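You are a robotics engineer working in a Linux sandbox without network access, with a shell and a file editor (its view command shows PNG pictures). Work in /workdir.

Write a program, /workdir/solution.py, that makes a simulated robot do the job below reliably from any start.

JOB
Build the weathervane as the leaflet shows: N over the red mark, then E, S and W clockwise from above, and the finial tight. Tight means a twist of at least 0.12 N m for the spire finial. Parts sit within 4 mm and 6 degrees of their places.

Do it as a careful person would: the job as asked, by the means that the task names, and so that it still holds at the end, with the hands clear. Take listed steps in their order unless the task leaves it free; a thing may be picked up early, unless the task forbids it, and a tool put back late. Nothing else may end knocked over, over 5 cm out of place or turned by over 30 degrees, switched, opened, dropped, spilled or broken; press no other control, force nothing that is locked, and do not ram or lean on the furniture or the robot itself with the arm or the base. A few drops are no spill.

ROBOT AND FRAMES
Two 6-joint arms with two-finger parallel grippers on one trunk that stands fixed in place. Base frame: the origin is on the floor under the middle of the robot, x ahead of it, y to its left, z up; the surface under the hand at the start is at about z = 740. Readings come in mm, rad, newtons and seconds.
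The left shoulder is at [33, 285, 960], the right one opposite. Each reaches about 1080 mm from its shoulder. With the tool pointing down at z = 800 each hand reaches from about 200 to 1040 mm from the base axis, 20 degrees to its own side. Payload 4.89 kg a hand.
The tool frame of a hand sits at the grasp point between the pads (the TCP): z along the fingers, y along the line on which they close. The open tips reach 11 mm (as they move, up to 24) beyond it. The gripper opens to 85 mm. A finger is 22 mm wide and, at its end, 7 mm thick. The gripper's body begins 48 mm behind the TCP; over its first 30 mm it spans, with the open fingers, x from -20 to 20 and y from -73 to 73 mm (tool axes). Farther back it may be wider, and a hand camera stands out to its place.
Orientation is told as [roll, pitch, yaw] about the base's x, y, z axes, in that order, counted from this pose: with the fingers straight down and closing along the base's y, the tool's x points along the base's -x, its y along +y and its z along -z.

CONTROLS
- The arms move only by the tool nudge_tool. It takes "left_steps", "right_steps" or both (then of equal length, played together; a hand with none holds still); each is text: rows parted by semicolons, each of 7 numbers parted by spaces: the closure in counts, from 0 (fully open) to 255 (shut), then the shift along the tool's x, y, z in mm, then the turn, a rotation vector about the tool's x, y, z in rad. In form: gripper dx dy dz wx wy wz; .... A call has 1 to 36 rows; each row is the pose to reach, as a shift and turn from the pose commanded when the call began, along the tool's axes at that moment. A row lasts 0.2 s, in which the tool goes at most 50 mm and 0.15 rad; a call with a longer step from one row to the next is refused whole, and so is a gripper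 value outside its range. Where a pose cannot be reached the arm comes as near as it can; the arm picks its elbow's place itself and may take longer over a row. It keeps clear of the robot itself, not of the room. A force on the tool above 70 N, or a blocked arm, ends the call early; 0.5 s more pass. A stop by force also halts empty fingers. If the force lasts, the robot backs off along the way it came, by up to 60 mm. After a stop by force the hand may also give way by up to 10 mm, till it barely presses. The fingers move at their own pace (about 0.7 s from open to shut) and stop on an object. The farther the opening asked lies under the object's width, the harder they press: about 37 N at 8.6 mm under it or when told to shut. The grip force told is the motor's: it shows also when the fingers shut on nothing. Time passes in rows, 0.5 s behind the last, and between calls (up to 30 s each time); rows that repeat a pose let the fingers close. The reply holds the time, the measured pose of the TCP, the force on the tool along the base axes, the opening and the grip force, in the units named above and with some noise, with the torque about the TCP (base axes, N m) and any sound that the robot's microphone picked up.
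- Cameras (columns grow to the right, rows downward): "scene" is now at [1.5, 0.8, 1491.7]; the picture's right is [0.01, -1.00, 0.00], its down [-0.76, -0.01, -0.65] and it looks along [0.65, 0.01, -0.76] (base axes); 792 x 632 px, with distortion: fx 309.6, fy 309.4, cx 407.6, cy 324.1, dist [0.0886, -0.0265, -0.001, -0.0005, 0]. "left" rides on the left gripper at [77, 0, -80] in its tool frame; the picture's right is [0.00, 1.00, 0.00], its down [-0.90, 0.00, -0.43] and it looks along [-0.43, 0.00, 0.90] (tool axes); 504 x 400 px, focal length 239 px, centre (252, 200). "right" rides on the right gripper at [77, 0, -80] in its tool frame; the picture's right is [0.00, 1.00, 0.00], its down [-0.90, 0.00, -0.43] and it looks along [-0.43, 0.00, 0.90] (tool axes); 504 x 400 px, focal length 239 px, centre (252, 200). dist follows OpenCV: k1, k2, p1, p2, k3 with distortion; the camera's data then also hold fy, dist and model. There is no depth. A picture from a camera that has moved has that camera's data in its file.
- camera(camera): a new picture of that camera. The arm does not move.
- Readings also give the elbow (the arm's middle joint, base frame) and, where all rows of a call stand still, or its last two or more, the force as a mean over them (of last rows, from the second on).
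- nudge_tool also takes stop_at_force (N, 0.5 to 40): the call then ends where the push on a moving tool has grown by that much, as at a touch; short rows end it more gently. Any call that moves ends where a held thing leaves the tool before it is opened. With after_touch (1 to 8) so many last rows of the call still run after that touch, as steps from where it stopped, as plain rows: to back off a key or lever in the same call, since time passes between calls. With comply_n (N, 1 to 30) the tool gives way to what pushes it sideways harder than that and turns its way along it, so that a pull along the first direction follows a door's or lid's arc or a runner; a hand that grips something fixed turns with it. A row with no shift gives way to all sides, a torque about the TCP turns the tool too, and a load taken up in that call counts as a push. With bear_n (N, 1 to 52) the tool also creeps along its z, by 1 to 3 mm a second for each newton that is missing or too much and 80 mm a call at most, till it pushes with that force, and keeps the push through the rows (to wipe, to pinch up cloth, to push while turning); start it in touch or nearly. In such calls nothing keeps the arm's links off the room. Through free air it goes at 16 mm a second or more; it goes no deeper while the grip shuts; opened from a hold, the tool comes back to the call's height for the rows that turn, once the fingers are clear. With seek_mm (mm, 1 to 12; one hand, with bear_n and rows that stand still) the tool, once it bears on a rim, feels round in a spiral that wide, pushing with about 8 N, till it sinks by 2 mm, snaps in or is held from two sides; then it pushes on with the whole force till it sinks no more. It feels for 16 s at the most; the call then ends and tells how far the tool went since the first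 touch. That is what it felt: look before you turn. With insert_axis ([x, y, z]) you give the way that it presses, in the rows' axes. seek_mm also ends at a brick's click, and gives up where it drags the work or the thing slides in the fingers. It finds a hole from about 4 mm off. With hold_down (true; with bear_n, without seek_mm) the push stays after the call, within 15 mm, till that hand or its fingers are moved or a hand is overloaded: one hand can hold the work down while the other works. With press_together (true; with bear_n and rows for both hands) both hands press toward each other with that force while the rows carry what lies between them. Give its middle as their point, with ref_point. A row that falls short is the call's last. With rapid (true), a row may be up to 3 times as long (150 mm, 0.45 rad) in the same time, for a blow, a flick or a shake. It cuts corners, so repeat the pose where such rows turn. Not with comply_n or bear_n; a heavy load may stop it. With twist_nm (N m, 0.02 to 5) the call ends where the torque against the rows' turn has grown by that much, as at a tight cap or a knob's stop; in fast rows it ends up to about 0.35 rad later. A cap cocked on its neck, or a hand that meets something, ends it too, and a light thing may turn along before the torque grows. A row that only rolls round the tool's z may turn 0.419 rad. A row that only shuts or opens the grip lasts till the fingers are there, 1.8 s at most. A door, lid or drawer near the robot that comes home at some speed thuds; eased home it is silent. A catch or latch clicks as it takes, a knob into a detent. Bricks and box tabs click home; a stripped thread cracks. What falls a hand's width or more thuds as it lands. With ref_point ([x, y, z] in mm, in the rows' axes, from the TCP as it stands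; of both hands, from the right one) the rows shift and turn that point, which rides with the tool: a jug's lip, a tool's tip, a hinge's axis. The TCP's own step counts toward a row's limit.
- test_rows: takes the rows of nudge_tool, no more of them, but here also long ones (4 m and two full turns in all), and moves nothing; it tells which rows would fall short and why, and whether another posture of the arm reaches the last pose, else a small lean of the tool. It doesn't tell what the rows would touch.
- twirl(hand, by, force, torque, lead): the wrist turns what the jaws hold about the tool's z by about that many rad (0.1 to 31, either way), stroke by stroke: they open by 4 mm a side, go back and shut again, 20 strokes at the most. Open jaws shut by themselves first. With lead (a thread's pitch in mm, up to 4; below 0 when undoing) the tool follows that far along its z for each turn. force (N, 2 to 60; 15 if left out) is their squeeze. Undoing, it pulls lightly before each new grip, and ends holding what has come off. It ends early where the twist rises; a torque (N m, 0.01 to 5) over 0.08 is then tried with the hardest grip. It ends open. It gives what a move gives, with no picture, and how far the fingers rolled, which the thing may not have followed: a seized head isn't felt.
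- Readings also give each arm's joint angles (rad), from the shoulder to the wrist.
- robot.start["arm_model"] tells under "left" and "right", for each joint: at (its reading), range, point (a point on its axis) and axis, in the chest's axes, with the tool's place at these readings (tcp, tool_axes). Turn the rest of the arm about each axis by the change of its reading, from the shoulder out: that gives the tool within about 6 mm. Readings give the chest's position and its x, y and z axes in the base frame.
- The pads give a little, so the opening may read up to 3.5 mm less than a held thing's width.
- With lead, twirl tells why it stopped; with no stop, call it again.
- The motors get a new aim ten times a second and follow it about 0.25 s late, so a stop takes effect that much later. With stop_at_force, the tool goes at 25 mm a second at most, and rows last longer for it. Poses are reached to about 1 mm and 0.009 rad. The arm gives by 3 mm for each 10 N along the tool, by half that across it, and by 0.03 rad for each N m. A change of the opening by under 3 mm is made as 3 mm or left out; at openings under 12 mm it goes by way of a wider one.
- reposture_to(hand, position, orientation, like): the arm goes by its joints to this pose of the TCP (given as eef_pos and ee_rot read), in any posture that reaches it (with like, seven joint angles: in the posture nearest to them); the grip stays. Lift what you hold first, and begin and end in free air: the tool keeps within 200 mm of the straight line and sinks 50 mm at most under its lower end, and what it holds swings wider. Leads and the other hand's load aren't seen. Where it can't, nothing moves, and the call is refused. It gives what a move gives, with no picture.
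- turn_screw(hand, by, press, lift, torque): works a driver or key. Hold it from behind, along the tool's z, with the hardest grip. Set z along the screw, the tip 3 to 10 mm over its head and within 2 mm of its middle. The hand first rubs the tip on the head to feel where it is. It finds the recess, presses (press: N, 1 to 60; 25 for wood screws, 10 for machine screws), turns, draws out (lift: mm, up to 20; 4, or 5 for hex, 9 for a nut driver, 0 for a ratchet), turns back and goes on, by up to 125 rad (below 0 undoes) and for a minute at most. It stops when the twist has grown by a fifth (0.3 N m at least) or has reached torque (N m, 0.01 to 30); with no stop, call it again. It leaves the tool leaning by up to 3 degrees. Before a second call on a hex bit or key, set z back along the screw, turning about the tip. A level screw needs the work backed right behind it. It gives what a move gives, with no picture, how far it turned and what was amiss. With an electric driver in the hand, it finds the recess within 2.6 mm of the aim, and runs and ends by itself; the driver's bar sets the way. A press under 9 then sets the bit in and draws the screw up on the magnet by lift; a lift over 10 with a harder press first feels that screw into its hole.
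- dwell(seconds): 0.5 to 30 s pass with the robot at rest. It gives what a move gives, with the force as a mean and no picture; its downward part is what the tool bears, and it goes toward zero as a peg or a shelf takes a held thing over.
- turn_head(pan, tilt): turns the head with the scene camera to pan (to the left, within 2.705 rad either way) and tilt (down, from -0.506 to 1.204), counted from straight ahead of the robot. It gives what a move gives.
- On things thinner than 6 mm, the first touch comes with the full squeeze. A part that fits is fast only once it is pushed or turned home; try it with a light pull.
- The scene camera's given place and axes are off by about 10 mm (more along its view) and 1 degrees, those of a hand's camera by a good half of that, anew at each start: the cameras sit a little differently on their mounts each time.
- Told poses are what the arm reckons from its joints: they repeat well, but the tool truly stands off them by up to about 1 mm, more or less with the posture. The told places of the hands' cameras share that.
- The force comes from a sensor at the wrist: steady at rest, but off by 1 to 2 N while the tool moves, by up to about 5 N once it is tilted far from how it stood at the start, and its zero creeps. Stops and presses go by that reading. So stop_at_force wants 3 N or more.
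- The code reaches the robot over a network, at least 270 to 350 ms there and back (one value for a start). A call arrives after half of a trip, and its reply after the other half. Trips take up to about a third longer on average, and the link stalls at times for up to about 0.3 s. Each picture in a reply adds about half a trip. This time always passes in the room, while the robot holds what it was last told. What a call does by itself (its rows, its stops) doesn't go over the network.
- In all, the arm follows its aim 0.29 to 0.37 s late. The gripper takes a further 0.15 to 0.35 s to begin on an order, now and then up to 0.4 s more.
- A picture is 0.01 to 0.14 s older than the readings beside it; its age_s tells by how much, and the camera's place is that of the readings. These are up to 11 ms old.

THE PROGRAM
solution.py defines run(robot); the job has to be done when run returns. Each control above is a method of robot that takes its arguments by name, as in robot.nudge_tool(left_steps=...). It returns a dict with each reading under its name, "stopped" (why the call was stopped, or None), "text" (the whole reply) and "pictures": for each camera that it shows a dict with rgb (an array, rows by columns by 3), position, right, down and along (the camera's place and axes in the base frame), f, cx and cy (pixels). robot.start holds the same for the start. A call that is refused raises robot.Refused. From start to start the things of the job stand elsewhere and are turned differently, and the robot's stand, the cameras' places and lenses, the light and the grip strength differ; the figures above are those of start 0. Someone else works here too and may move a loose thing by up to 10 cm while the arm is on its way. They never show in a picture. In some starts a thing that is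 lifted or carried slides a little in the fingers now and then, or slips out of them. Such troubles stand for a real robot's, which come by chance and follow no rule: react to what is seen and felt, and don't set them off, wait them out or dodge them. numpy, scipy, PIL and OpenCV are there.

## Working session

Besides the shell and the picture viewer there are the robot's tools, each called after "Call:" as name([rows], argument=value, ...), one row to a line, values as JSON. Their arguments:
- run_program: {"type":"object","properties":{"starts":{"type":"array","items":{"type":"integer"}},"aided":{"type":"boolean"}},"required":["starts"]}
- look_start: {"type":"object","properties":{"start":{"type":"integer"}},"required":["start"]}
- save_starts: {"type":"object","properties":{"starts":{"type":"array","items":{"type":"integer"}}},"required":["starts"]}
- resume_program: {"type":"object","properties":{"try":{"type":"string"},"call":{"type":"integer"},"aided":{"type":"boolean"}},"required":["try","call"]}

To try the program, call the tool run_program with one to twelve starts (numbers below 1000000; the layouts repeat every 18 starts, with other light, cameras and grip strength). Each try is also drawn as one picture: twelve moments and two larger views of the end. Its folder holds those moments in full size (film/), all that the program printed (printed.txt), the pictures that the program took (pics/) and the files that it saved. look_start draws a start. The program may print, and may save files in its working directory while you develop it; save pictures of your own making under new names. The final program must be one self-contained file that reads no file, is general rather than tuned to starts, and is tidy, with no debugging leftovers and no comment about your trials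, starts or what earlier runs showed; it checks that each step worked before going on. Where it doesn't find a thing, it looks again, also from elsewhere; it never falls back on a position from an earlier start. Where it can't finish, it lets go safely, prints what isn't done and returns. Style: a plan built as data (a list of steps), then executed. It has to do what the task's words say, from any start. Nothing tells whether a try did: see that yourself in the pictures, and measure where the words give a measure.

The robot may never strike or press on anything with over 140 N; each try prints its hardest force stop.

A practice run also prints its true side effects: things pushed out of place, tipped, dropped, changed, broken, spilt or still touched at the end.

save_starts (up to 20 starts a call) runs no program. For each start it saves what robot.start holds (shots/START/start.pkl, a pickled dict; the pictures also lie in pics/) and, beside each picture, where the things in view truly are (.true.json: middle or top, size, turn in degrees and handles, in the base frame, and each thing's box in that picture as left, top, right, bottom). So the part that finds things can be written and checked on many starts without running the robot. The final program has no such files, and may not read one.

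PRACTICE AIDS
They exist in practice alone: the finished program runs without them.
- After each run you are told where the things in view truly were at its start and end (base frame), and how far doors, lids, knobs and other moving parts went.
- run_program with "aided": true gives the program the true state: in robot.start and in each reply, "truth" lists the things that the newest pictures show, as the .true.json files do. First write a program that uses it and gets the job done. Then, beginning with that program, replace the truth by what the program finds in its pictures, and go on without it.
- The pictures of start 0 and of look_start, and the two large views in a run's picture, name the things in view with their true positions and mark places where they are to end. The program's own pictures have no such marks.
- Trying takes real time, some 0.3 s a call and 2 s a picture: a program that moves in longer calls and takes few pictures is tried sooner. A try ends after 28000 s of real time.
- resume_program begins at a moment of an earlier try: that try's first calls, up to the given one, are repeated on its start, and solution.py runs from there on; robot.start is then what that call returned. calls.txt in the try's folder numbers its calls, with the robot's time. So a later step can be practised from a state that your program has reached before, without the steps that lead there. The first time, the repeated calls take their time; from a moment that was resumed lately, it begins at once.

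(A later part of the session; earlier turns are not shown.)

View /tmp/a.png

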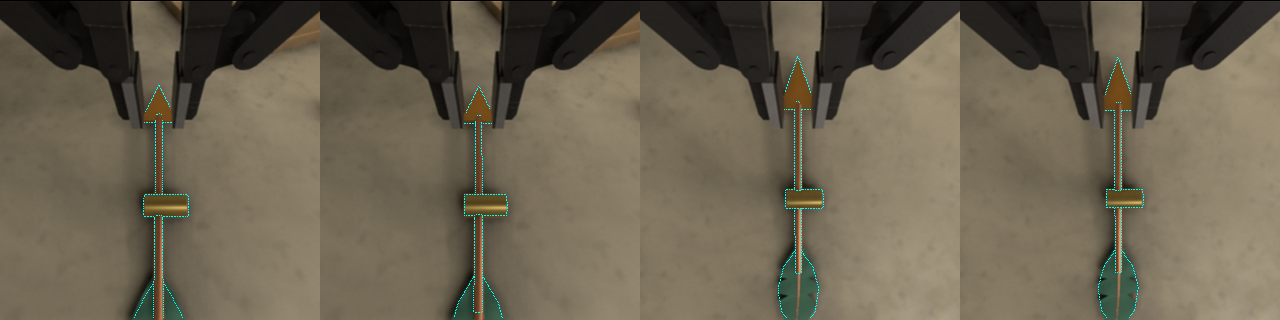

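```bash
cd /workdir/dev; ls; wc -l s*.py; cat build.py; cat res.py
```

```text
bak1
bak10
bak11
bak2
bak3
bak4
bak5
bak6
bak7
bak8
bak9
build.py
c2.py
cal.pkl
common.py
digest.py
drop.py
e1.py
e2.py
e3.py
e4.py
final_v1.py
final_v2.py
final_v3.py
final_v4.py
final_v5.py
final_v6.py
h_drop.py
h_lie.py
h_mem.py
h_why.py
ld.py
m2.sh
md.sh
md1.sh
memlog.sh
mock.py
old_vision.py
pf2.py
pp.py
r160.py
r160b.py
replay.py
res.py
rv.py
s0_dev.py
s1_geometry.py
s2_shapes.py
s3_vision.py
s4_arm.py
s5_world.py
s6_grips.py
s7_look.py
s8_job.py
show.py
sub.py
t1.py
t2.py
t_along.py
t_cal.py
t_drop.py
t_held.py
t_lower.py
t_sg.py
t_sg2.py
t_sunk.py
t_upd.py
why.py
x_along.py
x_jam.py
x_short.py
x_t2.py
x_t3.py
x_torque.py
xlib.py
    25 s0_dev.py
   100 s1_geometry.py
   238 s2_shapes.py
   367 s3_vision.py
   319 s4_arm.py
   233 s5_world.py
   127 s6_grips.py
   228 s7_look.py
   552 s8_job.py
    19 show.py
     4 sub.py
  2212 total
import sys,glob,re
final='final' in sys.argv
fs=sorted(glob.glob('/workdir/dev/s[1-9]_*.py'))
parts=[open(f).read().strip('\n') for f in fs]
if not final: parts.insert(1,open('/workdir/dev/s0_dev.py').read())
s='\n\n\n'.join(parts)+'\n'
if final: s=''.join(l for l in s.splitlines(True) if not l.rstrip().endswith('# dev'))
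for a in sys.argv[1:]:
    if a.endswith('.py'): s+='\n\n'+open(a).read()
open('/workdir/solution.py','w').write(s); compile(s,'solution.py','exec'); print(len(s.splitlines()),'lines')
"""python res.py RUN CALL [extra.py]: builds solution.py so that it resumes after a camera call of that run"""
import sys,glob,pickle,base64,subprocess
r=glob.glob(f'/workdir/runs/{sys.argv[1]}*')[0]; call=int(sys.argv[2]); S=[]; f=open(r+'/shots.pkl','rb')
try:
    while 1: S.append(pickle.load(f))
except EOFError: pass
n=sum(1 for l in open(r+'/calls.txt') if 'camera' in l and int(l.split()[0])<=call)
allc=sum(1 for l in open(r+'/calls.txt') if 'camera' in l); n-=allc-len(S)
last={p['hand']:p for p in S}; p=S[min(n,len(S)-1)] if len(sys.argv)>4 else S[n-1]
st=dict(frames=p['frames'],table=p.get('table',[[250,-660],[1070,656.]]),mounted=p.get('mounted',[]),cams={h:(last[h]['correction'],last[h]['tone']) for h in last},load=p['load'],hand=p['hand'])
open('/tmp/state.py','w').write(f'''STATE=pickle.loads(base64.b64decode({base64.b64encode(pickle.dumps(st))!r}))
def restore(self,*a):
    self.bench.frames=dict(STATE['frames']); self.bench.table=np.array(STATE['table']); self.bench.mounted=list(STATE['mounted']); self.floor=TABLE
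    for a in self.arms:
        if a.hand in STATE['cams']: a.camera.correction,a.camera.tone=STATE['cams'][a.hand]
        a.closure=255 if a.readings[a.hand+'_grip_force']>5 else int(np.clip(round(255*(1-a.gap/85)),0,255))
    self.bench.last_seen={{n:carried(f,SHAPES[n].middle) for n,f in self.bench.frames.items()}}
    self.active=[a for a in self.arms if a.hand==STATE['hand']][0]
    if STATE['load'] is not None:
        self.active.load=Thing(SHAPES[[s.part for s in PLAN if s.part not in self.bench.frames][0]],STATE['load']); self.active.width=self.active.gap; self.active.sure=STATE['load']
    SKIP.extend(STATE['mounted'])
SKIP=[]
_co=Builder.carry_out
def carry_out(self,step):
    if step.part in SKIP: SKIP.remove(step.part)
    else: _co(self,step)
Builder.carry_out=carry_out
Builder.survey=restore
''')
print(r,'shot',n-1,st['mounted']); subprocess.run(['python','/workdir/dev/build.py','/tmp/state.py']+sys.argv[3:4])
```

```bash
cd /workdir/dev; cat s4_arm.py; cat s8_job.py
```

```text
# ---------------------------------------------------------------- arms

SIDE = {"left": 1, "right": -1}
FULL_GAP = 85.0
Skeleton = namedtuple("Skeleton", "roll spare balls")


def arm_skeleton(hand, tool, strict=True):
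    """The wrist's roll in rad, the reach to spare and balls (x, y, z, radius) that cover the arm.

    None if the pose is out of reach, unless the arm is known to be there.
    """
    side = SIDE[hand]
    base = np.array([60.0, 420.0 * side, 960.0])
    pointing = tool[:3, 2]
    wrist = tool[:3, 3] - 242 * pointing
    radius = np.linalg.norm((wrist - base)[:2])
    swing = np.radians(heading(wrist - base)) + side * np.arcsin(134 / max(radius, 134))
    ahead = np.array([np.cos(swing), np.sin(swing), 0.0])
    across = np.cross(UP, ahead)
    link = unit(np.cross(pointing, across))
    knuckle = wrist - 100 * link
    out, high = (knuckle - base) @ ahead, knuckle[2] - base[2]
    span = np.hypot(out, high)
    level = np.cross(link, pointing)
    roll = np.arctan2(np.cross(level, tool[:3, 1]) @ pointing, level @ tool[:3, 1])
    if strict and not (radius > 200 and abs(pointing @ across) < 0.95 and 220 < span < 816.9 and abs(roll) < 2.9):
        return None
    rise = np.arctan2(high, out) + np.arccos(min(1, (425 ** 2 + span ** 2 - 392 ** 2) / (850 * span)))
    inward = -side * across
    elbow = base + 425 * (np.cos(rise) * ahead + np.sin(rise) * UP)
    links = ((base + 138 * inward, elbow + 138 * inward, 70, 8),
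             (elbow + 150 * inward, elbow, 70, 4),
             (elbow, knuckle - 127 * inward, 52, 10),
             (knuckle - 140 * inward, knuckle, 52, 5),
             (knuckle - 15 * link, wrist, 52, 4),
             (wrist - 15 * pointing, wrist + 95 * pointing, 48, 4))
    return Skeleton(roll, 818 - span, np.vstack([np.c_[np.linspace(a, b, n), np.full(n, r)] for a, b, r, n in links]))


def tip_reach(gap):
    """How far the finger tips stand beyond the TCP at this opening."""
    return 24 - 13 * min(1.0, max(gap, 0.0) / FULL_GAP) ** 2.4


def hand_boxes(gap):
    """Boxes (low corner, high corner) that cover the hand, in the tool frame."""
    tip, half = tip_reach(gap), gap / 2
    boxes = [((-20, -27, -64), (20, 27, -48)), ((-20, -43, -110), (20, 43, -62)),
             ((-38, -38, -150), (38, 38, -100)), ((-53, -19, -122), (-27, 19, -81)),
             ((62, -13, -114), (92, 13, -81)), ((35, -6, -125), (66, 6, -98))]
    finger = [((-11, half, tip - 38), (11, half + 7.5, tip)),
              ((-8, half, tip - 44), (8, half + 15, tip - 5)),
              ((-16, half + 1, tip - 58), (16, half + 20, tip - 36)),
              ((-16, half + 10, tip - 62), (16, half + 33, tip - 42)),
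              ((-20, 8 + half / 3, -95), (20, 60 + half / 3, tip - 56))]
    boxes += finger + [((a[0], -b[1], a[2]), (b[0], -a[1], b[2])) for a, b in finger]
    return np.array(boxes, float)


def box_corners(boxes):
    picks = np.array(list(product((0, 1), repeat=3)))
    return boxes[:, picks, np.arange(3)]


class Obstacles:
    """What an arm has to keep clear of: the things, the table, the walls beyond it and the other arm.

    With a floor above the table, the hand is also to stay over that height.
    """

    def __init__(self, things, floor=-np.inf, table=None, other_arm=None):
        self.points = np.vstack([np.zeros((1, 3))] + [carried(frame, shape.surface) for shape, frame in things])
        self.tree = cKDTree(self.points)
        self.floor = floor
        self.table = table
        self.other_arm = other_arm

    def beside(self, hand, tool):
        """The same obstacles, with the other arm at this pose."""
        result = copy(self)
        result.other_arm = arm_skeleton(hand, tool, False).balls
        return result

    def to_boxes(self, frame, boxes):
        """The distance from each box to the nearest thing or the table, up to 25 mm."""
        corners = box_corners(boxes)
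        least = np.minimum(carried(frame, corners)[:, :, 2].min(1) - min(self.floor, TABLE), 25)
        low, high = corners.min((0, 1)) - 25, corners.max((0, 1)) + 25
        near = self.tree.query_ball_point(carried(frame, (low + high) / 2), np.linalg.norm(high - low) / 2)
        local = carried(inverse(frame), self.points[near])
        local = local[((local > low) & (local < high)).all(1)]
        if len(local):
            outside = np.maximum(np.maximum(boxes[:, :1] - local, local - boxes[:, 1:]), 0)
            least = np.minimum(least, np.sqrt((outside ** 2).sum(2).min(1)))
        return least

    def to_arm(self, skeleton, tool):
        """The arm's distances, less margins, to the things, the walls, the trunk, the other arm and its reach's end."""
        balls = skeleton.balls
        things = np.minimum(self.tree.query(balls[:, :3], distance_upper_bound=120)[0], balls[:, 2] - TABLE)
        things = (things - balls[:, 3]).min()
        balls = np.vstack([balls, np.c_[carried(tool, [(0, 0, -45), (20, 0, -100)]), (80, 80)]])
        low, high = np.array([-200, self.table[0, 1] - 150]), self.table[1] + 25
        walls = (np.minimum(balls[:, :2] - low, high - balls[:, :2]) - balls[:, 3:]).min()
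        trunk = (np.linalg.norm(balls[-15:, :2], axis=1) - balls[-15:, 3]).min() - 170
        apart = np.linalg.norm(balls[:, None, :3] - self.other_arm[:, :3], axis=2)
        apart = (apart - balls[:, 3:] - self.other_arm[:, 3]).min()
        return things - 8, walls, trunk, apart - 15, skeleton.spare

    def clearances(self, hand, tool, gap, load=None, strict=True):
        """The arm's clearances, those of each box of the hand and its load, and their height over a raised floor."""
        skeleton = arm_skeleton(hand, tool, strict)
        if skeleton is None:
            return np.array([-np.inf])
        bodies = [(tool, hand_boxes(gap))] + ([(tool @ load.frame, load.shape.boxes)] if load else [])
        heights = [carried(frame, box_corners(boxes))[:, :, 2].min() - self.floor
                   for frame, boxes in bodies if self.floor > TABLE]
        return np.concatenate([self.to_arm(skeleton, tool), *(self.to_boxes(*body) for body in bodies), heights])

    def tightness(self, hand, tools, gap):
        """A cost that grows as the hand passes closer to things; infinite where it is too close."""
        least = 25.0
        for tool in tools:
            least = np.minimum(least, self.clearances(hand, tool, gap))
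            if least.min() < 1:
                return np.inf
        return np.sum(20 / least - 0.8)

    def way(self, hand, start, goal, gap, load, room):
        """The shortest of some ways between two poses that leaves this much room, as a list of poses; or None."""
        def exits(tool):
            lifts = [(0, 0, height) for height in (880, 950, 1020, 1090, 1160)]
            lifts += [(x, y, 1060) for x, y in ((150, 0), (-150, 0), (0, 150), (0, -150))]
            return [tool @ shift(z=-85)] + [shift(x, y, height - tool[2, 3]) @ tool
                                            for x, y, height in lifts if height > tool[2, 3] + 10]

        sideways = [turn("z", yaw) @ shift(110, 0, 15) @ turn("z", -yaw) @ start for yaw in range(0, 360, 45)]
        groups = [[start, goal], sideways, exits(start),
                  [pose(tool[:3, :3], (600, 150 * SIDE[hand], 1100)) for tool in (start, goal, tool_pose(UP))],
                  exits(goal)]
        stops = [tool for group in groups for tool in group]
        margins = [self.clearances(hand, tool, gap, load, strict=False) - 1 for tool in (start, goal)]

        def clear(tool):
            """Near its ends a way may be as tight as they are."""
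            eased = [margin + room / 150 * np.dot(difference(end, tool), (1, 2)) for end, margin in zip(stops, margins)]
            return (self.clearances(hand, tool, gap, load) > np.minimum(np.minimum(*eased), room)).all()

        @lru_cache(maxsize=None)
        def leg(a, b):
            poses = route(hand, stops[a], stops[b], 15)
            if poses and all(map(clear, poses)):
                poses = route(hand, stops[a], stops[b])
                return poses and poses + poses[-1:]
            return None

        def legs(picks):
            return list(zip(picks, picks[1:]))

        def length(picks):
            """Slipping out sideways counts as the longest way."""
            return (bounds[0] <= picks[1] < bounds[1],
                    sum(np.linalg.norm((stops[a] - stops[b])[:3, 3]) + 20 for a, b in legs(picks)))

        bounds = np.cumsum([len(group) for group in groups])
        ways = [[0, *filter(None, picks), 1] for picks in product(*([0, *range(*span)] for span in legs(bounds)))]
        for way in sorted(ways, key=length):
            if leg(*way[:2]) and leg(*way[-2:]) and all(leg(*ends) for ends in legs(way)):
                return [tool for ends in legs(way) for tool in leg(*ends)]
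        return None


def backed(hand, tool, distance):
    """The tool drawn back along its fingers by so much, or as far as the arm reaches."""
    tools = (tool @ shift(z=-back) for back in np.linspace(distance, 0, 6))
    return next((other for other in tools if arm_skeleton(hand, other)), tool)


def route(hand, start, goal, step=45.0):
    """Poses along a straight line, turning the way round that the wrist allows; None if none does."""
    swing = unscrew(pose(goal[:3, :3] @ start[:3, :3].T))[3:]
    for spin in (0, -np.sign(swing[2]) * 2 * np.pi):
        def at(share):
            rotation = Rotation.from_rotvec(spin * share * UP) * Rotation.from_rotvec(swing * share)
            return pose(rotation.as_matrix() @ start[:3, :3], start[:3, 3] + share * (goal - start)[:3, 3])
        fastest = max(difference(at(s), at(s + 0.05))[1] for s in np.arange(0, 1, 0.05)) * 20
        count = max(1, int(np.ceil(max(difference(start, goal)[0] / step, fastest / 7.8))))
        poses = [at((i + 1) / count) for i in range(count)]
        skeletons = [arm_skeleton(hand, p) for p in poses]
        if all(skeletons) and np.all(np.abs(np.diff([s.roll for s in skeletons])) < 1):
            return poses
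    return None


class Arm:
    """One arm: its readings, its camera, what it holds, and its elementary moves."""

    def __init__(self, robot, hand):
        self.robot = robot
        self.hand = hand
        self.readings = robot.start
        self.aim = self.tool
        self.closure = 0
        self.camera = Camera()
        self.load = None
        self.vague = self.shown = self.narrowed = False
        self.sure = np.eye(4)
        self.width = 0.0
        self.tare = np.zeros(3)
        self.misses = 0

    @property
    def tool(self):
        rotation = Rotation.from_euler("xyz", self.readings[self.hand + "_ee_rot"]).as_matrix()
        return pose(rotation, self.readings[self.hand + "_eef_pos"]) @ turn("y", 180)

    @property
    def gap(self):
        return self.readings[self.hand + "_finger_gap"]

    @property
    def force(self):
        return np.array(self.readings[self.hand + "_wrist_force"])

    @property
    def grip(self):
        return Grip(0, inverse(self.load.frame), self.width)

    @property
    def slid(self):
        """Whether the held part is not seen at the place between the pads where it last surely was."""
        distance, angle = difference(inverse(self.sure) @ PADS, inverse(self.load.frame) @ PADS)
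        return distance > 2.5 or angle > 4.5 or self.vague

    def call(self, control, **arguments):
        """Uses one of the robot's controls and returns its reply."""
        try:
            return getattr(self.robot, control)(**arguments)
        except self.robot.Refused as refusal:
            raise Trouble(f"{control} was refused: {refusal}") from refusal

    def play(self, poses, **options):
        """Runs through the poses; returns why the arm was stopped, or None."""
        while poses:
            steps = [unscrew(inverse(self.aim) @ p) for p in poses[:20]]
            rows = "; ".join(" ".join([str(self.closure)] + [f"{v:.5f}" for v in s]) for s in steps)
            self.readings = self.call("nudge_tool", **{self.hand + "_steps": rows}, **options)
            self.aim, poses = poses[len(steps) - 1], poses[len(steps):]
            stopped, (off, askew) = self.readings["stopped"], difference(self.aim, self.tool)
            if self.load and self.gap < max(self.width - 4, self.width / 2):
                note(self.hand, "LOST", self.gap, self.tool[:3, 3], stopped)  # dev
                self.check_hold()
            if stopped or off > 8 or askew > 3:
                note(self.hand, "stop", re.sub("; the commanded.*|stopped in | .(left|right) hand.|on the tool changed.*", "", stopped or ""), unscrew(inverse(self.aim) @ self.tool)[:3], self.force)  # dev
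                self.aim = self.tool
                return stopped or "the arm fell short"
            if not options and not poses:
                self.aim = between(self.aim, self.tool, 0.25)
        return None

    def hold(self, load):
        """Takes note that the fingers have closed on this thing."""
        self.load, self.sure, self.width, self.misses = load, load.frame, self.gap, 0
        self.vague = self.shown = self.narrowed = False

    def check_hold(self):
        """Lets closing fingers come to rest. They are empty then, or have caught the part by a narrower place."""
        while self.gap < self.width - 0.5:
            self.width, self.narrowed = self.gap, True
            self.rest()
        note("hold", self.gap)  # dev
        if self.gap < 0.8:
            self.aim, self.load = self.tool, None
            raise Trouble("the part left the fingers")

    def follow(self, poses):
        """Runs through the poses in free air, and goes back a little the same way if it is stopped."""
        passed = [self.aim, *poses]
        stopped = self.play(poses)
        if stopped:
            reached = np.argmin([np.dot(difference(tool, self.tool), (1, 2)) for tool in passed])
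            for tool in passed[:max(reached, 1)][:-4:-1]:
                self.line(tool, 15)
            raise Trouble(f"the {self.hand} arm was stopped on its way: {stopped}")

    def line(self, goal, step=30.0, **options):
        distance, angle = difference(self.aim, goal)
        count = max(1, int(np.ceil(max(distance / step, angle / 7.8))))
        return self.play([between(self.aim, goal, (i + 1) / count) for i in range(count)] + [goal], **options)

    def rest(self):
        """The force on the tool, as a mean at a standstill."""
        self.readings = self.call("dwell", seconds=0.5)
        return self.force

    def set_gap(self, gap):
        self.closure = int(np.clip(round(255 * (1 - gap / FULL_GAP)), 0, 255))
        self.play([self.aim])

    def twirl(self, angle, **options):
        """Turns what is between the fingers along its thread by so many rad; returns why it stopped, or None."""
        self.readings = self.call("twirl", hand=self.hand, by=angle, lead=PITCH * np.sign(angle), **options)
        note("twirl", angle, self.readings["stopped"], self.readings.get("fingers rolled"), self.tool[:3, 3], self.force, self.gap)  # dev
< truncated lines 305-559 >
...y, frame in swapped.items() if frame is not None})
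        raise Trouble(f"the {name} was not found")

    def take(self, name, move, views):
        """Picks the part up, after a last look at it from just outside the grip."""
        arm, grip, middle = move.arm, move.grip, SHAPES[name].middle
        note("move", name, arm.hand, move.cost, grip.tool[:3, 3], grip.width, "slant %.0f" % angle_between(-grip.tool[:3, 2], UP))  # dev
        self.reach_for(name, move)
        view = self.view(arm)
        seen, merit = self.bench.refine(name, move.frame, [view], slack=LOOSE)
        note("before", merit, np.array(difference(seen, move.frame)))  # dev
        if merit < FAIR / 2 or np.linalg.norm(carried(seen, middle) - carried(move.frame, middle)) > 6:
            raise Trouble(f"the {name} has moved")
        frame = levelled(name, self.bench.refine(name, move.frame, views + [view])[0])
        note("final", np.array(difference(frame, move.frame)), against(name, frame))  # dev
        self.grasp(arm, name, frame, grip)
        self.lift(arm, name, frame)

    def lift(self, arm, name, frame):
        """Raises the gripped part clear of what it stood on."""
        on_mast = np.linalg.norm((frame - self.bench.frames["foot"])[:2, 3]) < 10
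        height, inside = TABLE + MAST_TOP + 12 - frame[2, 3] if on_mast else 45, arm.aim
        del self.bench.frames[name]
        self.bench.mirages.clear()
        eased = shift(z=1) @ self.bench.eased(frame) @ inverse(frame) @ inside
        if arm.line(eased, stop_at_force=20) or not self.comes_alone(arm, name, height):
            self.put_back(arm, name, inside)

    def comes_alone(self, arm, name, height):
        """Draws the held part up, weighs it and measures it; tells whether nothing holds it or comes along.

        A letter may wedge in the hub, so it first goes no higher than the hub can while it stays on the mast's square.
        """
        start, frame = arm.aim, arm.tool @ arm.load.frame
        in_hub = name in LETTERS and np.linalg.norm((frame - self.bench.frames["hub"])[:3, 3]) < 60
        for rise in (15, height) if in_hub else (height,):
            stopped = arm.line(shift(z=rise) @ start, 15, stop_at_force=20)
            note("weight", name, arm.tare - arm.rest())  # dev
            if stopped or (arm.tare - arm.rest())[2] > HEAVIEST:
                return False
            view = self.view(arm)
            if in_hub and self.bench.hub_rise(view, rise) > 8:
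                return False
        return True

    def put_back(self, arm, name, tool):
        """Takes a part that does not come away back to where the tool held it, and lets go."""
        arm.line(tool, stop_at_force=8)
        self.bench.enter(name, tool @ arm.load.frame)
        arm.let_go()
        raise Trouble(f"the {name} does not come away")

    def approach(self, arm, frame, grip):
        """Opens the fingers and brings them just outside the grip; tells whether there was a way."""
        arm.set_gap(opening(grip.width))
        return self.travel(arm, [frame @ grip.tool @ shift(z=-55)])

    def reach_for(self, name, move):
        """Brings the move's hand just outside its grip, with the other one out of the way."""
        self.used[name, move.arm.hand, move.grip.tool.tobytes()] += 1
        self.active = move.arm
        self.park(self.other(move.arm))
        if not self.approach(move.arm, move.frame, move.grip):
            raise Trouble(f"the {move.arm.hand} hand has no way to the {name}")

    def grasp(self, arm, name, frame, grip):
        """Goes in and grips; backs out again if the fingers do not close on the part's width."""
        outside, inside, arm.tare = arm.aim, frame @ grip.tool, arm.rest()
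        if not arm.line(inside, stop_at_force=8) or difference(arm.tool, inside)[0] < 2.5:
            held = inverse(arm.tool) @ frame
            arm.set_gap(0)
            note("gap", arm.gap, unscrew(inverse(arm.aim) @ arm.tool) * [1, 1, 1, 57, 57, 57], arm.force)  # dev
            if -3.5 < arm.gap - grip.width < 2.5:
                arm.hold(Thing(SHAPES[name], held))
                return
            arm.set_gap(opening(grip.width))
        arm.line(outside, stop_at_force=15)
        raise Trouble(f"the {name} could not be gripped")

    def hand_over(self, giver, handover):
        """Holds the part out, has the other hand look at it and grip it, and lets go."""
        taker = self.other(giver)
        for _ in range(5):
            self.park(taker)
            _, planned, grip = self.best_meeting(giver, self.obstacles(giver), handover, giver.grip)
            if planned is None:
                return
            if self.travel(giver, [planned @ giver.grip.tool]):
                self.view(giver)
                frame = giver.tool @ giver.load.frame
                note("HANDOVER", frame[:3, 3], against(handover.part, frame))  # dev
                if giver.slid:
                    return
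                if max(difference(planned, frame)) > 5:
                    continue
                if self.approach(taker, frame, grip):
                    self.cross_check(giver, [taker.view()])
                    frame = giver.tool @ giver.load.frame
                    if max(difference(planned, frame)) > 7:
                        continue
                    break
            self.dead_ends.append(planned)
        else:
            raise Trouble(f"the hands cannot meet to pass the {handover.part} on")
        self.grasp(taker, handover.part, frame, grip)
        self.active, self.makeshift = taker, False
        giver.let_go()
        self.park(giver)
        self.view(taker)

    def sight(self, arm, step):
        """Measures the held part and what it goes on in one view; tells whether the view showed the latter."""
        views = [self.view(arm)]
        if step.on and not self.bench.update("foot", views, AT_REST):
            return False
        if step.on == "hub":
            self.bench.enter("hub", self.bench.refine("hub", self.bench.frames["hub"], views, slack=ON_MAST)[0])
            note("hub", against("hub", self.bench.frames["hub"]))  # dev
        return True

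    def confirm_foot(self, arm):
        """Makes sure from above that the foot still stands where it did; returns the views."""
        foot = self.bench.frames["foot"]
        views = [view for facing in (-35, 35) for view in self.look(arm, carried(foot, (0, 0, 110)), 260, facing, 15)]
        if not self.bench.update("foot", views, AT_REST):
            raise Trouble("the foot is not where it was")
        return views

    def put(self, arm, step, feeler):
        """Brings the held part over the step's place, a little aside if so told, and lowers it.

        On the build it lets go only if the part goes home; on the table it does so wherever the part touches down.
        """
        name, hover, confirmed = step.part, hover_height(step), False

        def above(height):
            return shift(z=height) @ self.seat(step) @ turned @ arm.grip.tool

        note("put", "direct" if any(step is s for s in PLAN) else "STOPOVER %s %.0f %.0f" % (step.place[:3, 3], heading(step.place[:3, 0]), angle_between(step.place[:3, 2], UP)), unscrew(feeler)[:2])  # dev
        self.park(self.other(arm))
        for _ in range(5):
            frame = self.fitting(arm, step)
            if frame is None:
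                return
            turned = inverse(self.seat(step)) @ frame @ feeler
            planned = above(hover)
            if not self.travel(arm, [planned @ aside for aside in VANTAGES]):
                if step.on:
                    raise Trouble(f"there is no way to the place of the {name}")
                self.dead_ends.append(step.place)
                return
            seen = self.sight(arm, step)
            if arm.slid and step.on:
                return
            if not seen and not confirmed:
                confirmed = self.confirm_foot(arm)
            elif max(difference(planned, above(hover))) < 5 and arm_skeleton(arm.hand, above(hover)):
                break
        else:
            raise Trouble(f"the {name} does not stay put in the fingers")
        top, arm.tare = above(hover), arm.rest()
        note("spare", arm_skeleton(arm.hand, top).spare)  # dev
        missed = (arm.line(top, stop_at_force=8) or arm.line(above(step.entry + 4), stop_at_force=8)
                  or not self.lower(arm, above(0), step.entry - 1.1 if step.twist else 6))
        if missed and step.on:
            note("MISS")  # dev
            stuck, arm.misses = arm.tool, arm.misses + 1
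            if not self.comes_alone(arm, name, (top - arm.aim)[2, 3]):
                self.put_back(arm, name, stuck)
            return
        self.bench.enter(name, self.seat(step))
        if step.twist:
            self.tighten(arm, step)
        arm.let_go()

    def lower(self, arm, home, within):
        """Lowers the held part; tells whether it bears on something no higher than so much above its seat."""
        height = np.inf
        for depth in (2.5, 4.5, 6.5, 8.5):
            stopped = arm.line(shift(z=-depth) @ home, 2, stop_at_force=11)
            before, height = height, (arm.tool - home)[2, 3]
            note("lower", bool(stopped), arm.force - arm.tare, (arm.tool - home)[:3, 3])  # dev
            if height < within and (stopped or (arm.rest() - arm.tare)[2] > 3):
                return True
            if stopped and before - height < 3:
                break
        return False

    def tighten(self, arm, step):
        """Screws the part down till the wrist feels the step's twist twice in a row, and ends with a firmer turn."""
        arm.load, felt = None, 0
        for _ in range(8):
            stopped = arm.twirl(12, torque=step.twist)
            felt = felt + 1 if stopped and "torque asked for" in stopped else 0
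            if felt == 2 or (stopped and not felt):
                break
        self.tight = felt == 2
        if self.tight:
            arm.twirl(1, torque=1.4 * step.twist)

    def retighten(self, step, move):
        """Goes on screwing a part that is on its thread; takes it off again if it has jammed short of its seat."""
        arm, grip = move.arm, move.grip
        frame, jammed, self.tight = move.frame, self.tight, False
        self.reach_for(step.part, move)
        self.grasp(arm, step.part, frame, grip)
        load, arm.load = arm.load, None
        for _ in range(4 * jammed):
            arm.twirl(-12)
            if arm.gap < grip.width + 2:
                arm.load = load
                return self.lift(arm, step.part, frame)
        self.tighten(arm, step)
        return arm.let_go()

    def deliver(self, arm, step):
        """Takes the held part to the first place that its grip allows: its own, a stopover or any free spot.

        A globe that has slid may have rolled, so it goes to the table; so does a part that hangs by a narrower place,
        keeps missing its places or cannot be made out in the fingers.
        """
        if (arm.slid and step.part in GLOBES) or arm.narrowed or arm.misses > len(FEELERS) + 2:
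            self.makeshift = True
        if arm.slid or arm.misses in (1, 4):
            self.show(arm)
        places = islice(self.places(step), int(arm.misses >= len(FEELERS)), None)
        if self.makeshift:
            places = (place for place in places if not place.on)
        places = chain(() if arm.vague else places, self.last_resorts(arm, step.part))
        place = next((place for place in places if self.fitting(arm, place) is not None), None)
        if place is None:
            raise Trouble("the part cannot be put down")
        if isinstance(place, Handover):
            self.hand_over(arm, place)
        else:
            self.put(arm, place, FEELERS[arm.misses % len(FEELERS)])

    def advance(self, step):
        """Takes the next action for a part that is not in a hand; tells whether it is seen to be fitted instead."""
        views = self.identify(step)
        if self.seated(step, 2 if step.twist else 3) and (self.tight or not step.twist):
            return True
        frame = self.bench.frames[step.part]
        if step.twist and self.seated(step, step.entry):
            move = self.best_move(step, pointed(frame, UP))
            if not move:
                raise Trouble(f"there is no grip to turn the {step.part}")
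            self.retighten(step, move)
            return False
        move = self.next_move(step)
        clearing = None if move else self.clearing(step)
        if clearing:
            self.carry_out(clearing)
        else:
            self.makeshift = not move
            self.take(step.part, move or self.rescue(step.part), views)
        return False

    def carry_out(self, step):
        """Goes on from whatever state the part is in till it is seen in its place."""
        troubles, self.dead_ends = 0, []
        for _ in range(40):
            try:
                if self.in_doubt:
                    self.take_stock()
                if self.active.load:
                    self.deliver(self.active, step)
                elif self.advance(step):
                    if step.on:
                        self.bench.enter(step.part, self.seat(step))
                        self.bench.mounted.append(step.part)
                    return
            except Trouble as trouble:
                print(f"Fitting the {step.part}: {trouble}")
                note("TROUBLE", trouble)  # dev
                self.in_doubt, troubles = True, troubles + 1
                if troubles > 10:
                    break
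        self.lay_down(step)
        raise Trouble(f"the {step.part} could not be fitted")

    def lay_down(self, step):
        """Sets the step's part down on the table if it is still in a hand."""
        for _ in range(4):
            self.makeshift = True
            if self.active.load:
                with suppress(Trouble):
                    self.deliver(self.active, step)

    def review(self):
        """Looks at the finished build from two sides; returns the steps of letters that are no longer in place."""
        views = self.confirm_foot(self.active)
        doubtful = [step for step in PLAN if step.part in LETTERS
                    and not (self.bench.update(step.part, views) and self.seated(step))]
        for step in doubtful:
            self.bench.mounted.remove(step.part)
        return doubtful


def run(robot):
    builder = Builder(robot)
    try:
        builder.survey()
        for step in PLAN:
            builder.carry_out(step)
        for step in builder.review():
            builder.carry_out(step)
        print("The weathervane is built and its finial is tight.")
    except Trouble as trouble:
        left = [step.part for step in PLAN if step.part not in builder.bench.mounted]
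        print(f"Stopped because {trouble}. Not fitted: {', '.join(left) or 'nothing'}.")
    finally:
        builder.withdraw()
```

```bash
cd /workdir/dev; cat s7_look.py; cat s6_grips.py
```

```text
# ---------------------------------------------------------------- looking round

KINDS = [["globe board"], ["letter board"], ["arrow"], list(LETTERS), ["hub"], ["large globe"], ["small globe"],
         ["finial"], ["ring"]]
OVER_ALL, OVER_PARTS = 1030.0, 830.0


def parking(hand):
    return [tool_pose((450, SIDE[hand] * y, 1180)) for y in range(460, 270, -20)]


class Scout:
    """Moves the arms through free air and keeps the knowledge of the bench up to date."""

    def __init__(self, robot):
        self.arms = [Arm(robot, hand) for hand in SIDE]
        self.bench = Bench()
        self.floor = OVER_ALL
        self.in_doubt = False
        DEV["builder"] = self  # dev

    def other(self, arm):
        return self.arms[arm is self.arms[0]]

    def obstacles(self, arm, other_tool=None, but=()):
        """What the arm has to keep clear of, with the other hand at this pose or else parked."""
        other = self.other(arm)
        held = [Thing(other.load.shape, other_tool @ other.load.frame)] if other.load and other_tool is not None else []
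        other_tool = parking(other.hand)[0] if other_tool is None else other_tool
        things = self.bench.things(but) + held + [Thing(hand_shape(round(other.gap), True), other_tool)]
        return Obstacles(things, self.floor, self.bench.table, arm_skeleton(other.hand, other_tool, False).balls)

    def travel(self, arm, goals, margin=0):
        """Goes to the first of the goals to which there is a clear way; tells whether there was one."""
        obstacles = self.obstacles(arm, self.other(arm).tool)
        for room in (15, 5):
            free = (goal for goal in goals if obstacles.clearances(arm.hand, goal, arm.gap, arm.load).min() > margin)
            for goal in islice(free, 4):
                poses = obstacles.way(arm.hand, arm.aim, goal, arm.gap, arm.load, room)
                if poses:
                    arm.follow(poses)
                    return True
        note("no way", arm.hand, goals[0][:3, 3])  # dev
        return False

    def park(self, arm):
        if SIDE[arm.hand] * arm.aim[1, 3] < 270 or arm.aim[2, 3] < 1170:
            self.travel(arm, parking(arm.hand), 10)

    def withdraw(self):
        """Takes both hands away from the work, the lower one first."""
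        for arm in sorted(self.arms, key=lambda arm: arm.aim[2, 3]):
            with suppress(Trouble):
                self.park(arm)

    def measure(self, arm, held, views):
        """Finds the held part anew near this pose in the hand. One view does not overrule two on whether it is seen."""
        found = measured(Thing(arm.load.shape, held), views, self.bench.things())
        if found:
            arm.load, merit = found
            if len(views) > 1 or not arm.shown:
                arm.vague, arm.shown = merit < 0.06, len(views) > 1

    def view(self, arm):
        """A new view. What the hand holds is measured in it, and from then on counts as a part of the hand."""
        view = arm.view()
        if arm.load:
            self.measure(arm, arm.sure, [view])
            note("  held", against([n for n in SHAPES if SHAPES[n] is arm.load.shape][0], view.tool @ arm.load.frame))  # dev
            view.hand.append(Thing(arm.load.shape, view.tool @ arm.load.frame))
        return view

    def cross_check(self, arm, views):
        """Measures the held part in a new view together with these of the other hand."""
        own = arm.view()
        for view in views:
            view.hand += own.hand
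        self.measure(arm, arm.load.frame, [own, *views])
        arm.sure = arm.load.frame
        note("  shown", against([n for n in SHAPES if SHAPES[n] is arm.load.shape][0], arm.tool @ arm.load.frame))  # dev

    def show(self, arm):
        """Holds the part up and measures it with both hands' cameras at once."""
        other, side = self.other(arm), SIDE[arm.hand]
        goals = [shift(x, 60 * side, 1000) @ turn("z", yaw - heading(arm.aim[:3, 1])) @ pose(arm.aim[:3, :3])
                 for x in (620, 540) for yaw in (40, 140, 220, 320)]
        if self.travel(arm, sorted(goals, key=lambda goal: awkwardness(arm.hand, goal)), 15):
            middle = carried(arm.tool @ arm.load.frame, arm.load.shape.middle)
            self.cross_check(arm, self.glance(other, middle, 190, 90 * side, 45))
        arm.sure = arm.load.frame
        self.park(other)

    def look(self, arm, *vantage):
        """A glance, with the other arm out of the way."""
        self.park(self.other(arm))
        return self.glance(arm, *vantage)

    def glance(self, arm, target, distance, facing, slant):
        """A list with a view of the target as nearly from there as the arm can take it; else an empty one."""
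        options = sorted(product(range(-180, 180, 20), {slant, 0, 15, 25, 45}, (1, 1.3, 1.7, 2.4)),
                         key=lambda o: abs(o[0]) / 20 + abs(o[1] - slant) / 10 + (o[2] - 1) * 5)
        goals = [view_pose(target, distance * far, facing + aside, lean) for aside, lean, far in options]
        return [self.view(arm)] if self.travel(arm, goals, 15) else []

    def overview(self, stations=((520, 330), (800, 300), (680, 60)), height=1090, facing=0):
        """Views of the whole table from above."""
        views = []
        for arm in sorted(self.arms, key=lambda arm: arm.aim[2, 3]):
            side = SIDE[arm.hand]
            self.park(self.other(arm))
            for x, y in stations:
                goals = [tool_pose((x - back, side * (y - back), height), side * facing, -10) for back in (0, 40, 80)]
                if self.travel(arm, goals, 20):
                    views.append(self.view(arm))
        if not views:
            raise Trouble("neither hand has a way to look over the table")
        return views

    def calibrate(self, arm, views):
        """Learns how the arm's camera sits, from views of the foot on several sides; returns those views."""
        side, foot = SIDE[arm.hand], self.bench.frames["foot"]
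        close = []
        for height, *how in ((50, 290, 0, 0), (50, 290, 85 * side, 0), (90, 220, 35 * side, 35),
                             (90, 220, -50 * side, 35), (160, 170, -50 * side, 45), (50, 290, -85 * side, 0)):
            close += self.look(arm, carried(foot, (0, 0, height)), *how)
        own = close + [view for view in views if view.camera is arm.camera]
        foot, matched = fit(Thing(SHAPES["foot"], foot), own, [], (15, 15, 0.5, 0.01, 0.01, 5),
                            reaches=(16, 12, 8, 6, 4, 3, 2, 2), camera=arm.camera)
        note("calibrate", arm.hand, len(close), matched, unscrew(arm.camera.correction) * [1, 1, 1, 57, 57, 57], against("foot", foot))  # dev
        if matched < 0.7:
            arm.camera.correction = np.eye(4)
            raise Trouble(f"the {arm.hand} camera's pictures of the foot do not agree")
        self.bench.enter("foot", foot)
        return close

    def survey(self):
        """Finds everything on the table, beginning anew from other sides if the pictures do not serve."""
        for facing in (0, 40, -30, 20):
            try:
                return self.map_table(facing)
            except Trouble as trouble:
                print(f"Looking round: {trouble}")
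                note("TROUBLE", trouble)  # dev
                self.withdraw()
        raise Trouble("the table could not be made out")

    def map_table(self, facing):
        """Finds the table's edges and the larger things, calibrates the cameras and then seeks the parts."""
        self.floor, self.bench = OVER_ALL, Bench()
        views = self.overview(facing=facing)
        for arm in self.arms:
            arm.camera.balance([view for view in views if view.camera is arm.camera])
        self.bench.find_edges(views)
        for name in ("foot", "leaflet"):
            if not self.bench.find([name], views, least=0.05):
                raise Trouble(f"the {name} was not found")
        note("table", self.bench.table.ravel())  # dev
        self.floor = OVER_PARTS
        for arm in self.arms[::-1]:
            views += self.calibrate(arm, views)[::3]
        self.bench.find(["leaflet"], views)
        for names in KINDS:
            self.bench.find(names, views)
        self.seek(views)

    def take_stock(self):
        """Looks over the whole table again after something unforeseen."""
        self.floor = OVER_ALL
        views = self.overview()
        self.bench.check(views)
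        self.seek(views)
        self.in_doubt = False

    def missing(self, names):
        held = [arm.load.shape for arm in self.arms if arm.load]
        return [name for name in names if name not in self.bench.frames and SHAPES[name] not in held]

    def seek(self, views):
        """Seeks what is missing: in the given views, then at its board and last place, then all over the table."""
        def nearby():
            boards = [board for board, stock in STOCK.items() if any(self.missing(names) for names, _ in stock)]
            places = [place for name, place in self.bench.last_seen.items() if name in boards or self.missing([name])]
            return [view for x, y, _ in places for facing, slant in ((0, 0), (50, 25), (-50, 25))
                    for view in self.look(self.arms[int(y < 0)], np.array([x, y, TABLE]), 260, facing, slant)]

        def all_over():
            return self.overview(((430, 400), (650, 420), (880, 330), (880, 80), (470, 100)), 990, 30)

        self.floor = OVER_PARTS
        for more in (lambda: views, nearby, all_over):
            fresh = more() if self.missing(SHAPES) else []
            for names in filter(None, map(self.missing, KINDS if fresh else [])):
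                self.bench.find(names, fresh, ANYHOW)
        self.floor = TABLE
        if self.missing(SHAPES):
            self.bench.mirages.clear()

    def inspect(self, arm, name):
        """Measures a part from close by on two sides, and on others where it is not seen well; returns the views."""
        frame, side = self.bench.frames[name], SIDE[arm.hand]
        target = carried(frame, (35, 0, 15) if name in LETTERS else SHAPES[name].middle)
        raised, slant = target[2] > TABLE + 65, 22 if name == "ring" else 45
        if name in (*LETTERS, "arrow"):
            across = wrapped(heading(frame[:3, 0]) + 90, 180)
            sides = [(across, 30), (across - 90 * np.sign(across), 0)]
        else:
            sides = [(-40 * side, slant), (30 * side, slant)] if raised else [(-45 * side, 30), (45 * side, 0)]
        arm.set_gap(FULL_GAP)
        for aside, distance in ((0, 160), (-45 * side, 200)):
            views = [view for facing, slant in sides
                     for view in self.look(arm, target, distance, facing + aside, slant)]
            if self.bench.update(name, views):
                return self.find_bore(arm, name, views) if name in GLOBES and not raised else views
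        self.bench.disbelieve(name)
        raise Trouble(f"the {name} is not where it was")

    def find_bore(self, arm, name, views):
        """Looks at a globe from more sides till its bore is seen, in the end even faintly; returns all views."""
        for facing in (45, 0, -90, 100, -140, None):
            frame = self.bench.frames[name]
            turned = bore_seen(Thing(SHAPES[name], frame), views, 0.4 if facing is None else 0.65)
            if turned is not None:
                self.bench.enter(name, turned)
                self.bench.update(name, views)
                break
            if facing is not None:
                views += self.look(arm, carried(frame, SHAPES[name].middle), 160, facing * SIDE[arm.hand], 40)
        return views
# ---------------------------------------------------------------- grips

Grip = namedtuple("Grip", "cost tool width")


def pinch(cost, point, facing, slant, width, floor, edge=0):
    """A grip on a point of a part, drawn back till the finger tips stand at the floor's height.

    The point lies `edge` from the middle of the pads, towards their lower edge.
    """
    lean = np.radians(slant)
    lowest = point[2] - tip_reach(width) * np.cos(lean) - (11 - edge) * abs(np.sin(lean))
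    back = max(0, floor - lowest) / np.cos(lean)
    return Grip(cost, tool_pose(point, facing, slant) @ shift(-edge * np.sign(slant), 0, -back), width)


def rolled(plain, height, angles):
    """The grips for a part that lies turned by such angles about a line along its x at this height."""
    return [grip._replace(cost=grip.cost + 30, tool=shift(z=height) @ turn("x", angle) @ shift(z=-height) @ grip.tool)
            for grip in plain for angle in angles]


@lru_cache(maxsize=None)
def grips(name):
    """The tool poses in which a part can be held, in its own frame."""
    if name in GLOBES:
        width, back = (56, 7) if name == "large globe" else (39, 11)
        return [Grip(abs(slant) / 8, tool_pose(SHAPES[name].middle, 0, slant) @ shift(z=-back), width)
                for slant in (0, 20, 30, 37, 44, 52, 65, 80, -52, -65, -80)]
    if name == "hub":
        plain = [pinch(slant / 8 + floor, (0, 0, 14), 0, slant, 77, floor)
                 for slant in (0, 20, 35, 42, 50) for floor in (3, 6, 9)]
        return plain + rolled(plain, 13, [180])
    if name in LETTERS:
        ways = ((0, 1), (180, -1))
        plain = [pinch(cost + facing / 30, (x, 0, 6), facing, sign * slant, 12, floor) for facing, sign in ways
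                 for cost, x, slant, floor in ((0, 7, 0, 1.8), (8, 7, -12, 1.8), (14, 13, 8, 1.8), (25, 21, 14, -5))]
        by_rod = [pinch(abs(slant - 30) / 5 + floor, (34.5 + slant / 8, 0, 6), facing, -sign * slant, 6, floor,
                        slant / 5.5)
                  for facing, sign in ways for slant in (15, 30, 45) for floor in (2.4, 4)]
        by_block = [pinch(slant / 5, (17, 0, 6), facing, sign * slant, 12, 2.2, slant / 5.5)
                    for facing, sign in ways for slant in (0, 20)]
        return plain + rolled(by_rod + by_block, 6, (90, -90))
    if name == "arrow":
        plain = [pinch(abs(slant) / 3 + abs(aside) / 2, (0, 0, 22), facing + aside, slant, 17, 4)
                 for facing in (0, 180) for aside in (0, 15, -15) for slant in (0, 15, -15, 30, -30)]
        by_shaft = [pinch(abs(slant) / 10, (x, 0, 22.3), facing, slant, 6, 18.3, abs(slant) / 5.5)
                    for x in (45, -33) for facing in (0, 180) for slant in (0, 30, -30)]
        return plain + rolled(by_shaft, 22.3, (90, -90))
    width = 22 if name == "ring" else 23
    plain = [pinch(cost, (0, 0, 6), 0, slant, width, floor, edge)
             for cost, slant, floor, edge in ((0, 0, 1.8, 0), (8, 20, 1.8, 5), (15, 45, 1.8, 8), (15, -45, 1.8, 8),
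                                              (20, 45, -0.4, 2), (20, -45, -0.4, 2), (7, 3.2, 1.8, 0))]
    return plain + [Grip(30, tool_pose((0, 0, 7), 0, slant) @ shift(z=-18), width) for slant in (65, -65, 90, -90)]


@lru_cache(maxsize=None)
def pinches(name):
    """All the ways of pinching some piece of a part between opposite faces, in its own frame."""
    if name in GLOBES:
        return [grip._replace(tool=other @ grip.tool) for other in symmetries(name)
                for grip in rolled(grips(name), SHAPES[name].middle[2], (0, 30, -30, 60, -60))]
    solids = [solid for solid in SHAPES[name].solids if solid.facing is None]
    balance = np.average([solid.middle for solid in solids], axis=0, weights=[solid.hull.volume for solid in solids])
    surface, found = np.vstack([solid.surface(1.2) for solid in solids]), []
    closings = [np.eye(4), turn("x", 90)] + [turn("z", angle) for angle in (45, 90, 135)]
    for closing, angle in product(closings, range(0, 360, 15)):
        axes = shift(*balance) @ closing @ turn("y", angle)
        points = carried(inverse(axes), surface)
        for x, depth in product(range(-90, 91, 5), (4, 5.5, 8, 11, 15, 20)):
            strip = points[abs(points[:, 0] - x) < 13]
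            tip = strip[:, 2].min(initial=np.inf) + depth
            near = strip[strip[:, 2] < tip + 1]
            held = near[(abs(near[:, 0] - x) < 9) & (near[:, 2] < tip - 2)]
            if not len(held) or not max(2.8, np.ptp(near[:, 1]) - 1.5) < np.ptp(held[:, 1]) < FULL_GAP - 7:
                continue
            low, high = held[:, 1].min(), held[:, 1].max()
            one, two = (held[abs(held[:, 1] - face) < 0.5][:, ::2] for face in (low, high))
            first, last = np.maximum(one.min(0), two.min(0)), np.minimum(one.max(0), two.max(0))
            if (last - first).min() > -0.5 and (last - first).max() > 2:
                cost = np.linalg.norm(first + last) / 6 + 30 / (tip - first[1]) + 30 / (2 + (last - first).max())
                tool = axes @ shift(x, (low + high) / 2, tip - tip_reach(high - low))
                found += [Grip(cost, tool @ turn("z", roll), high - low) for roll in (0, 180)]
    return found


def way_in_and_out(tool):
    """Some poses that a hand passes as it goes into a grip and lifts."""
    return [tool @ shift(z=-z) for z in (0, 15, 30, 55)] + [shift(z=z) @ tool for z in (20, 45)]


def opening(width):
    return min(FULL_GAP, width + 12)


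def awkwardness(hand, tool):
    """A cost for a pose that turns the wrist far, stretches the arm or lies across the other arm's side."""
    skeleton = arm_skeleton(hand, tool)
    if skeleton is None:
        return np.inf
    return skeleton.roll ** 2 + max(0, 25 - skeleton.spare) + max(0, -SIDE[hand] * tool[1, 3]) / 25


def easiest(hand, frames, grip, tightness, limit):
    """The part's pose among the frames that suits the grip best, with its cost; no pose if none is under the limit."""
    best = (limit, None)
    for cost, k in sorted((awkwardness(hand, frame @ grip.tool), k) for k, frame in enumerate(frames)):
        if cost >= best[0]:
            break
        best = min(best, (cost + tightness(frames[k] @ grip.tool), frames[k]), key=lambda pair: pair[0])
    return best


def meetings(name, giving, taking):
    """Poses of a part in the air between the arms in which two grips on it lean equally from above, lowest first."""
    pointing = unit(giving.tool[:3, 2] + taking.tool[:3, 2])
    level = turn("y", 180) @ inverse(pointed(shift(*SHAPES[name].middle), pointing))
    return [[shift(x, y, TABLE + height) @ turn("z", yaw) @ level
             for x, y, yaw in product((470, 600, 730), (-140, 0, 140), range(0, 360, 30))]
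            for height in (110, 200, 330)]


def view_pose(target, distance, facing, slant):
    """The tool pose that shows the target between the middle of the picture and the side away from the fingers."""
    tool = tool_pose((0, 0, 0), facing, slant)
    dip = np.radians(12 + slant / 4)
    return shift(*(target - carried(tool, MOUNT[:3, 3] + distance * np.array([-np.sin(dip), 0, np.cos(dip)])))) @ tool
```

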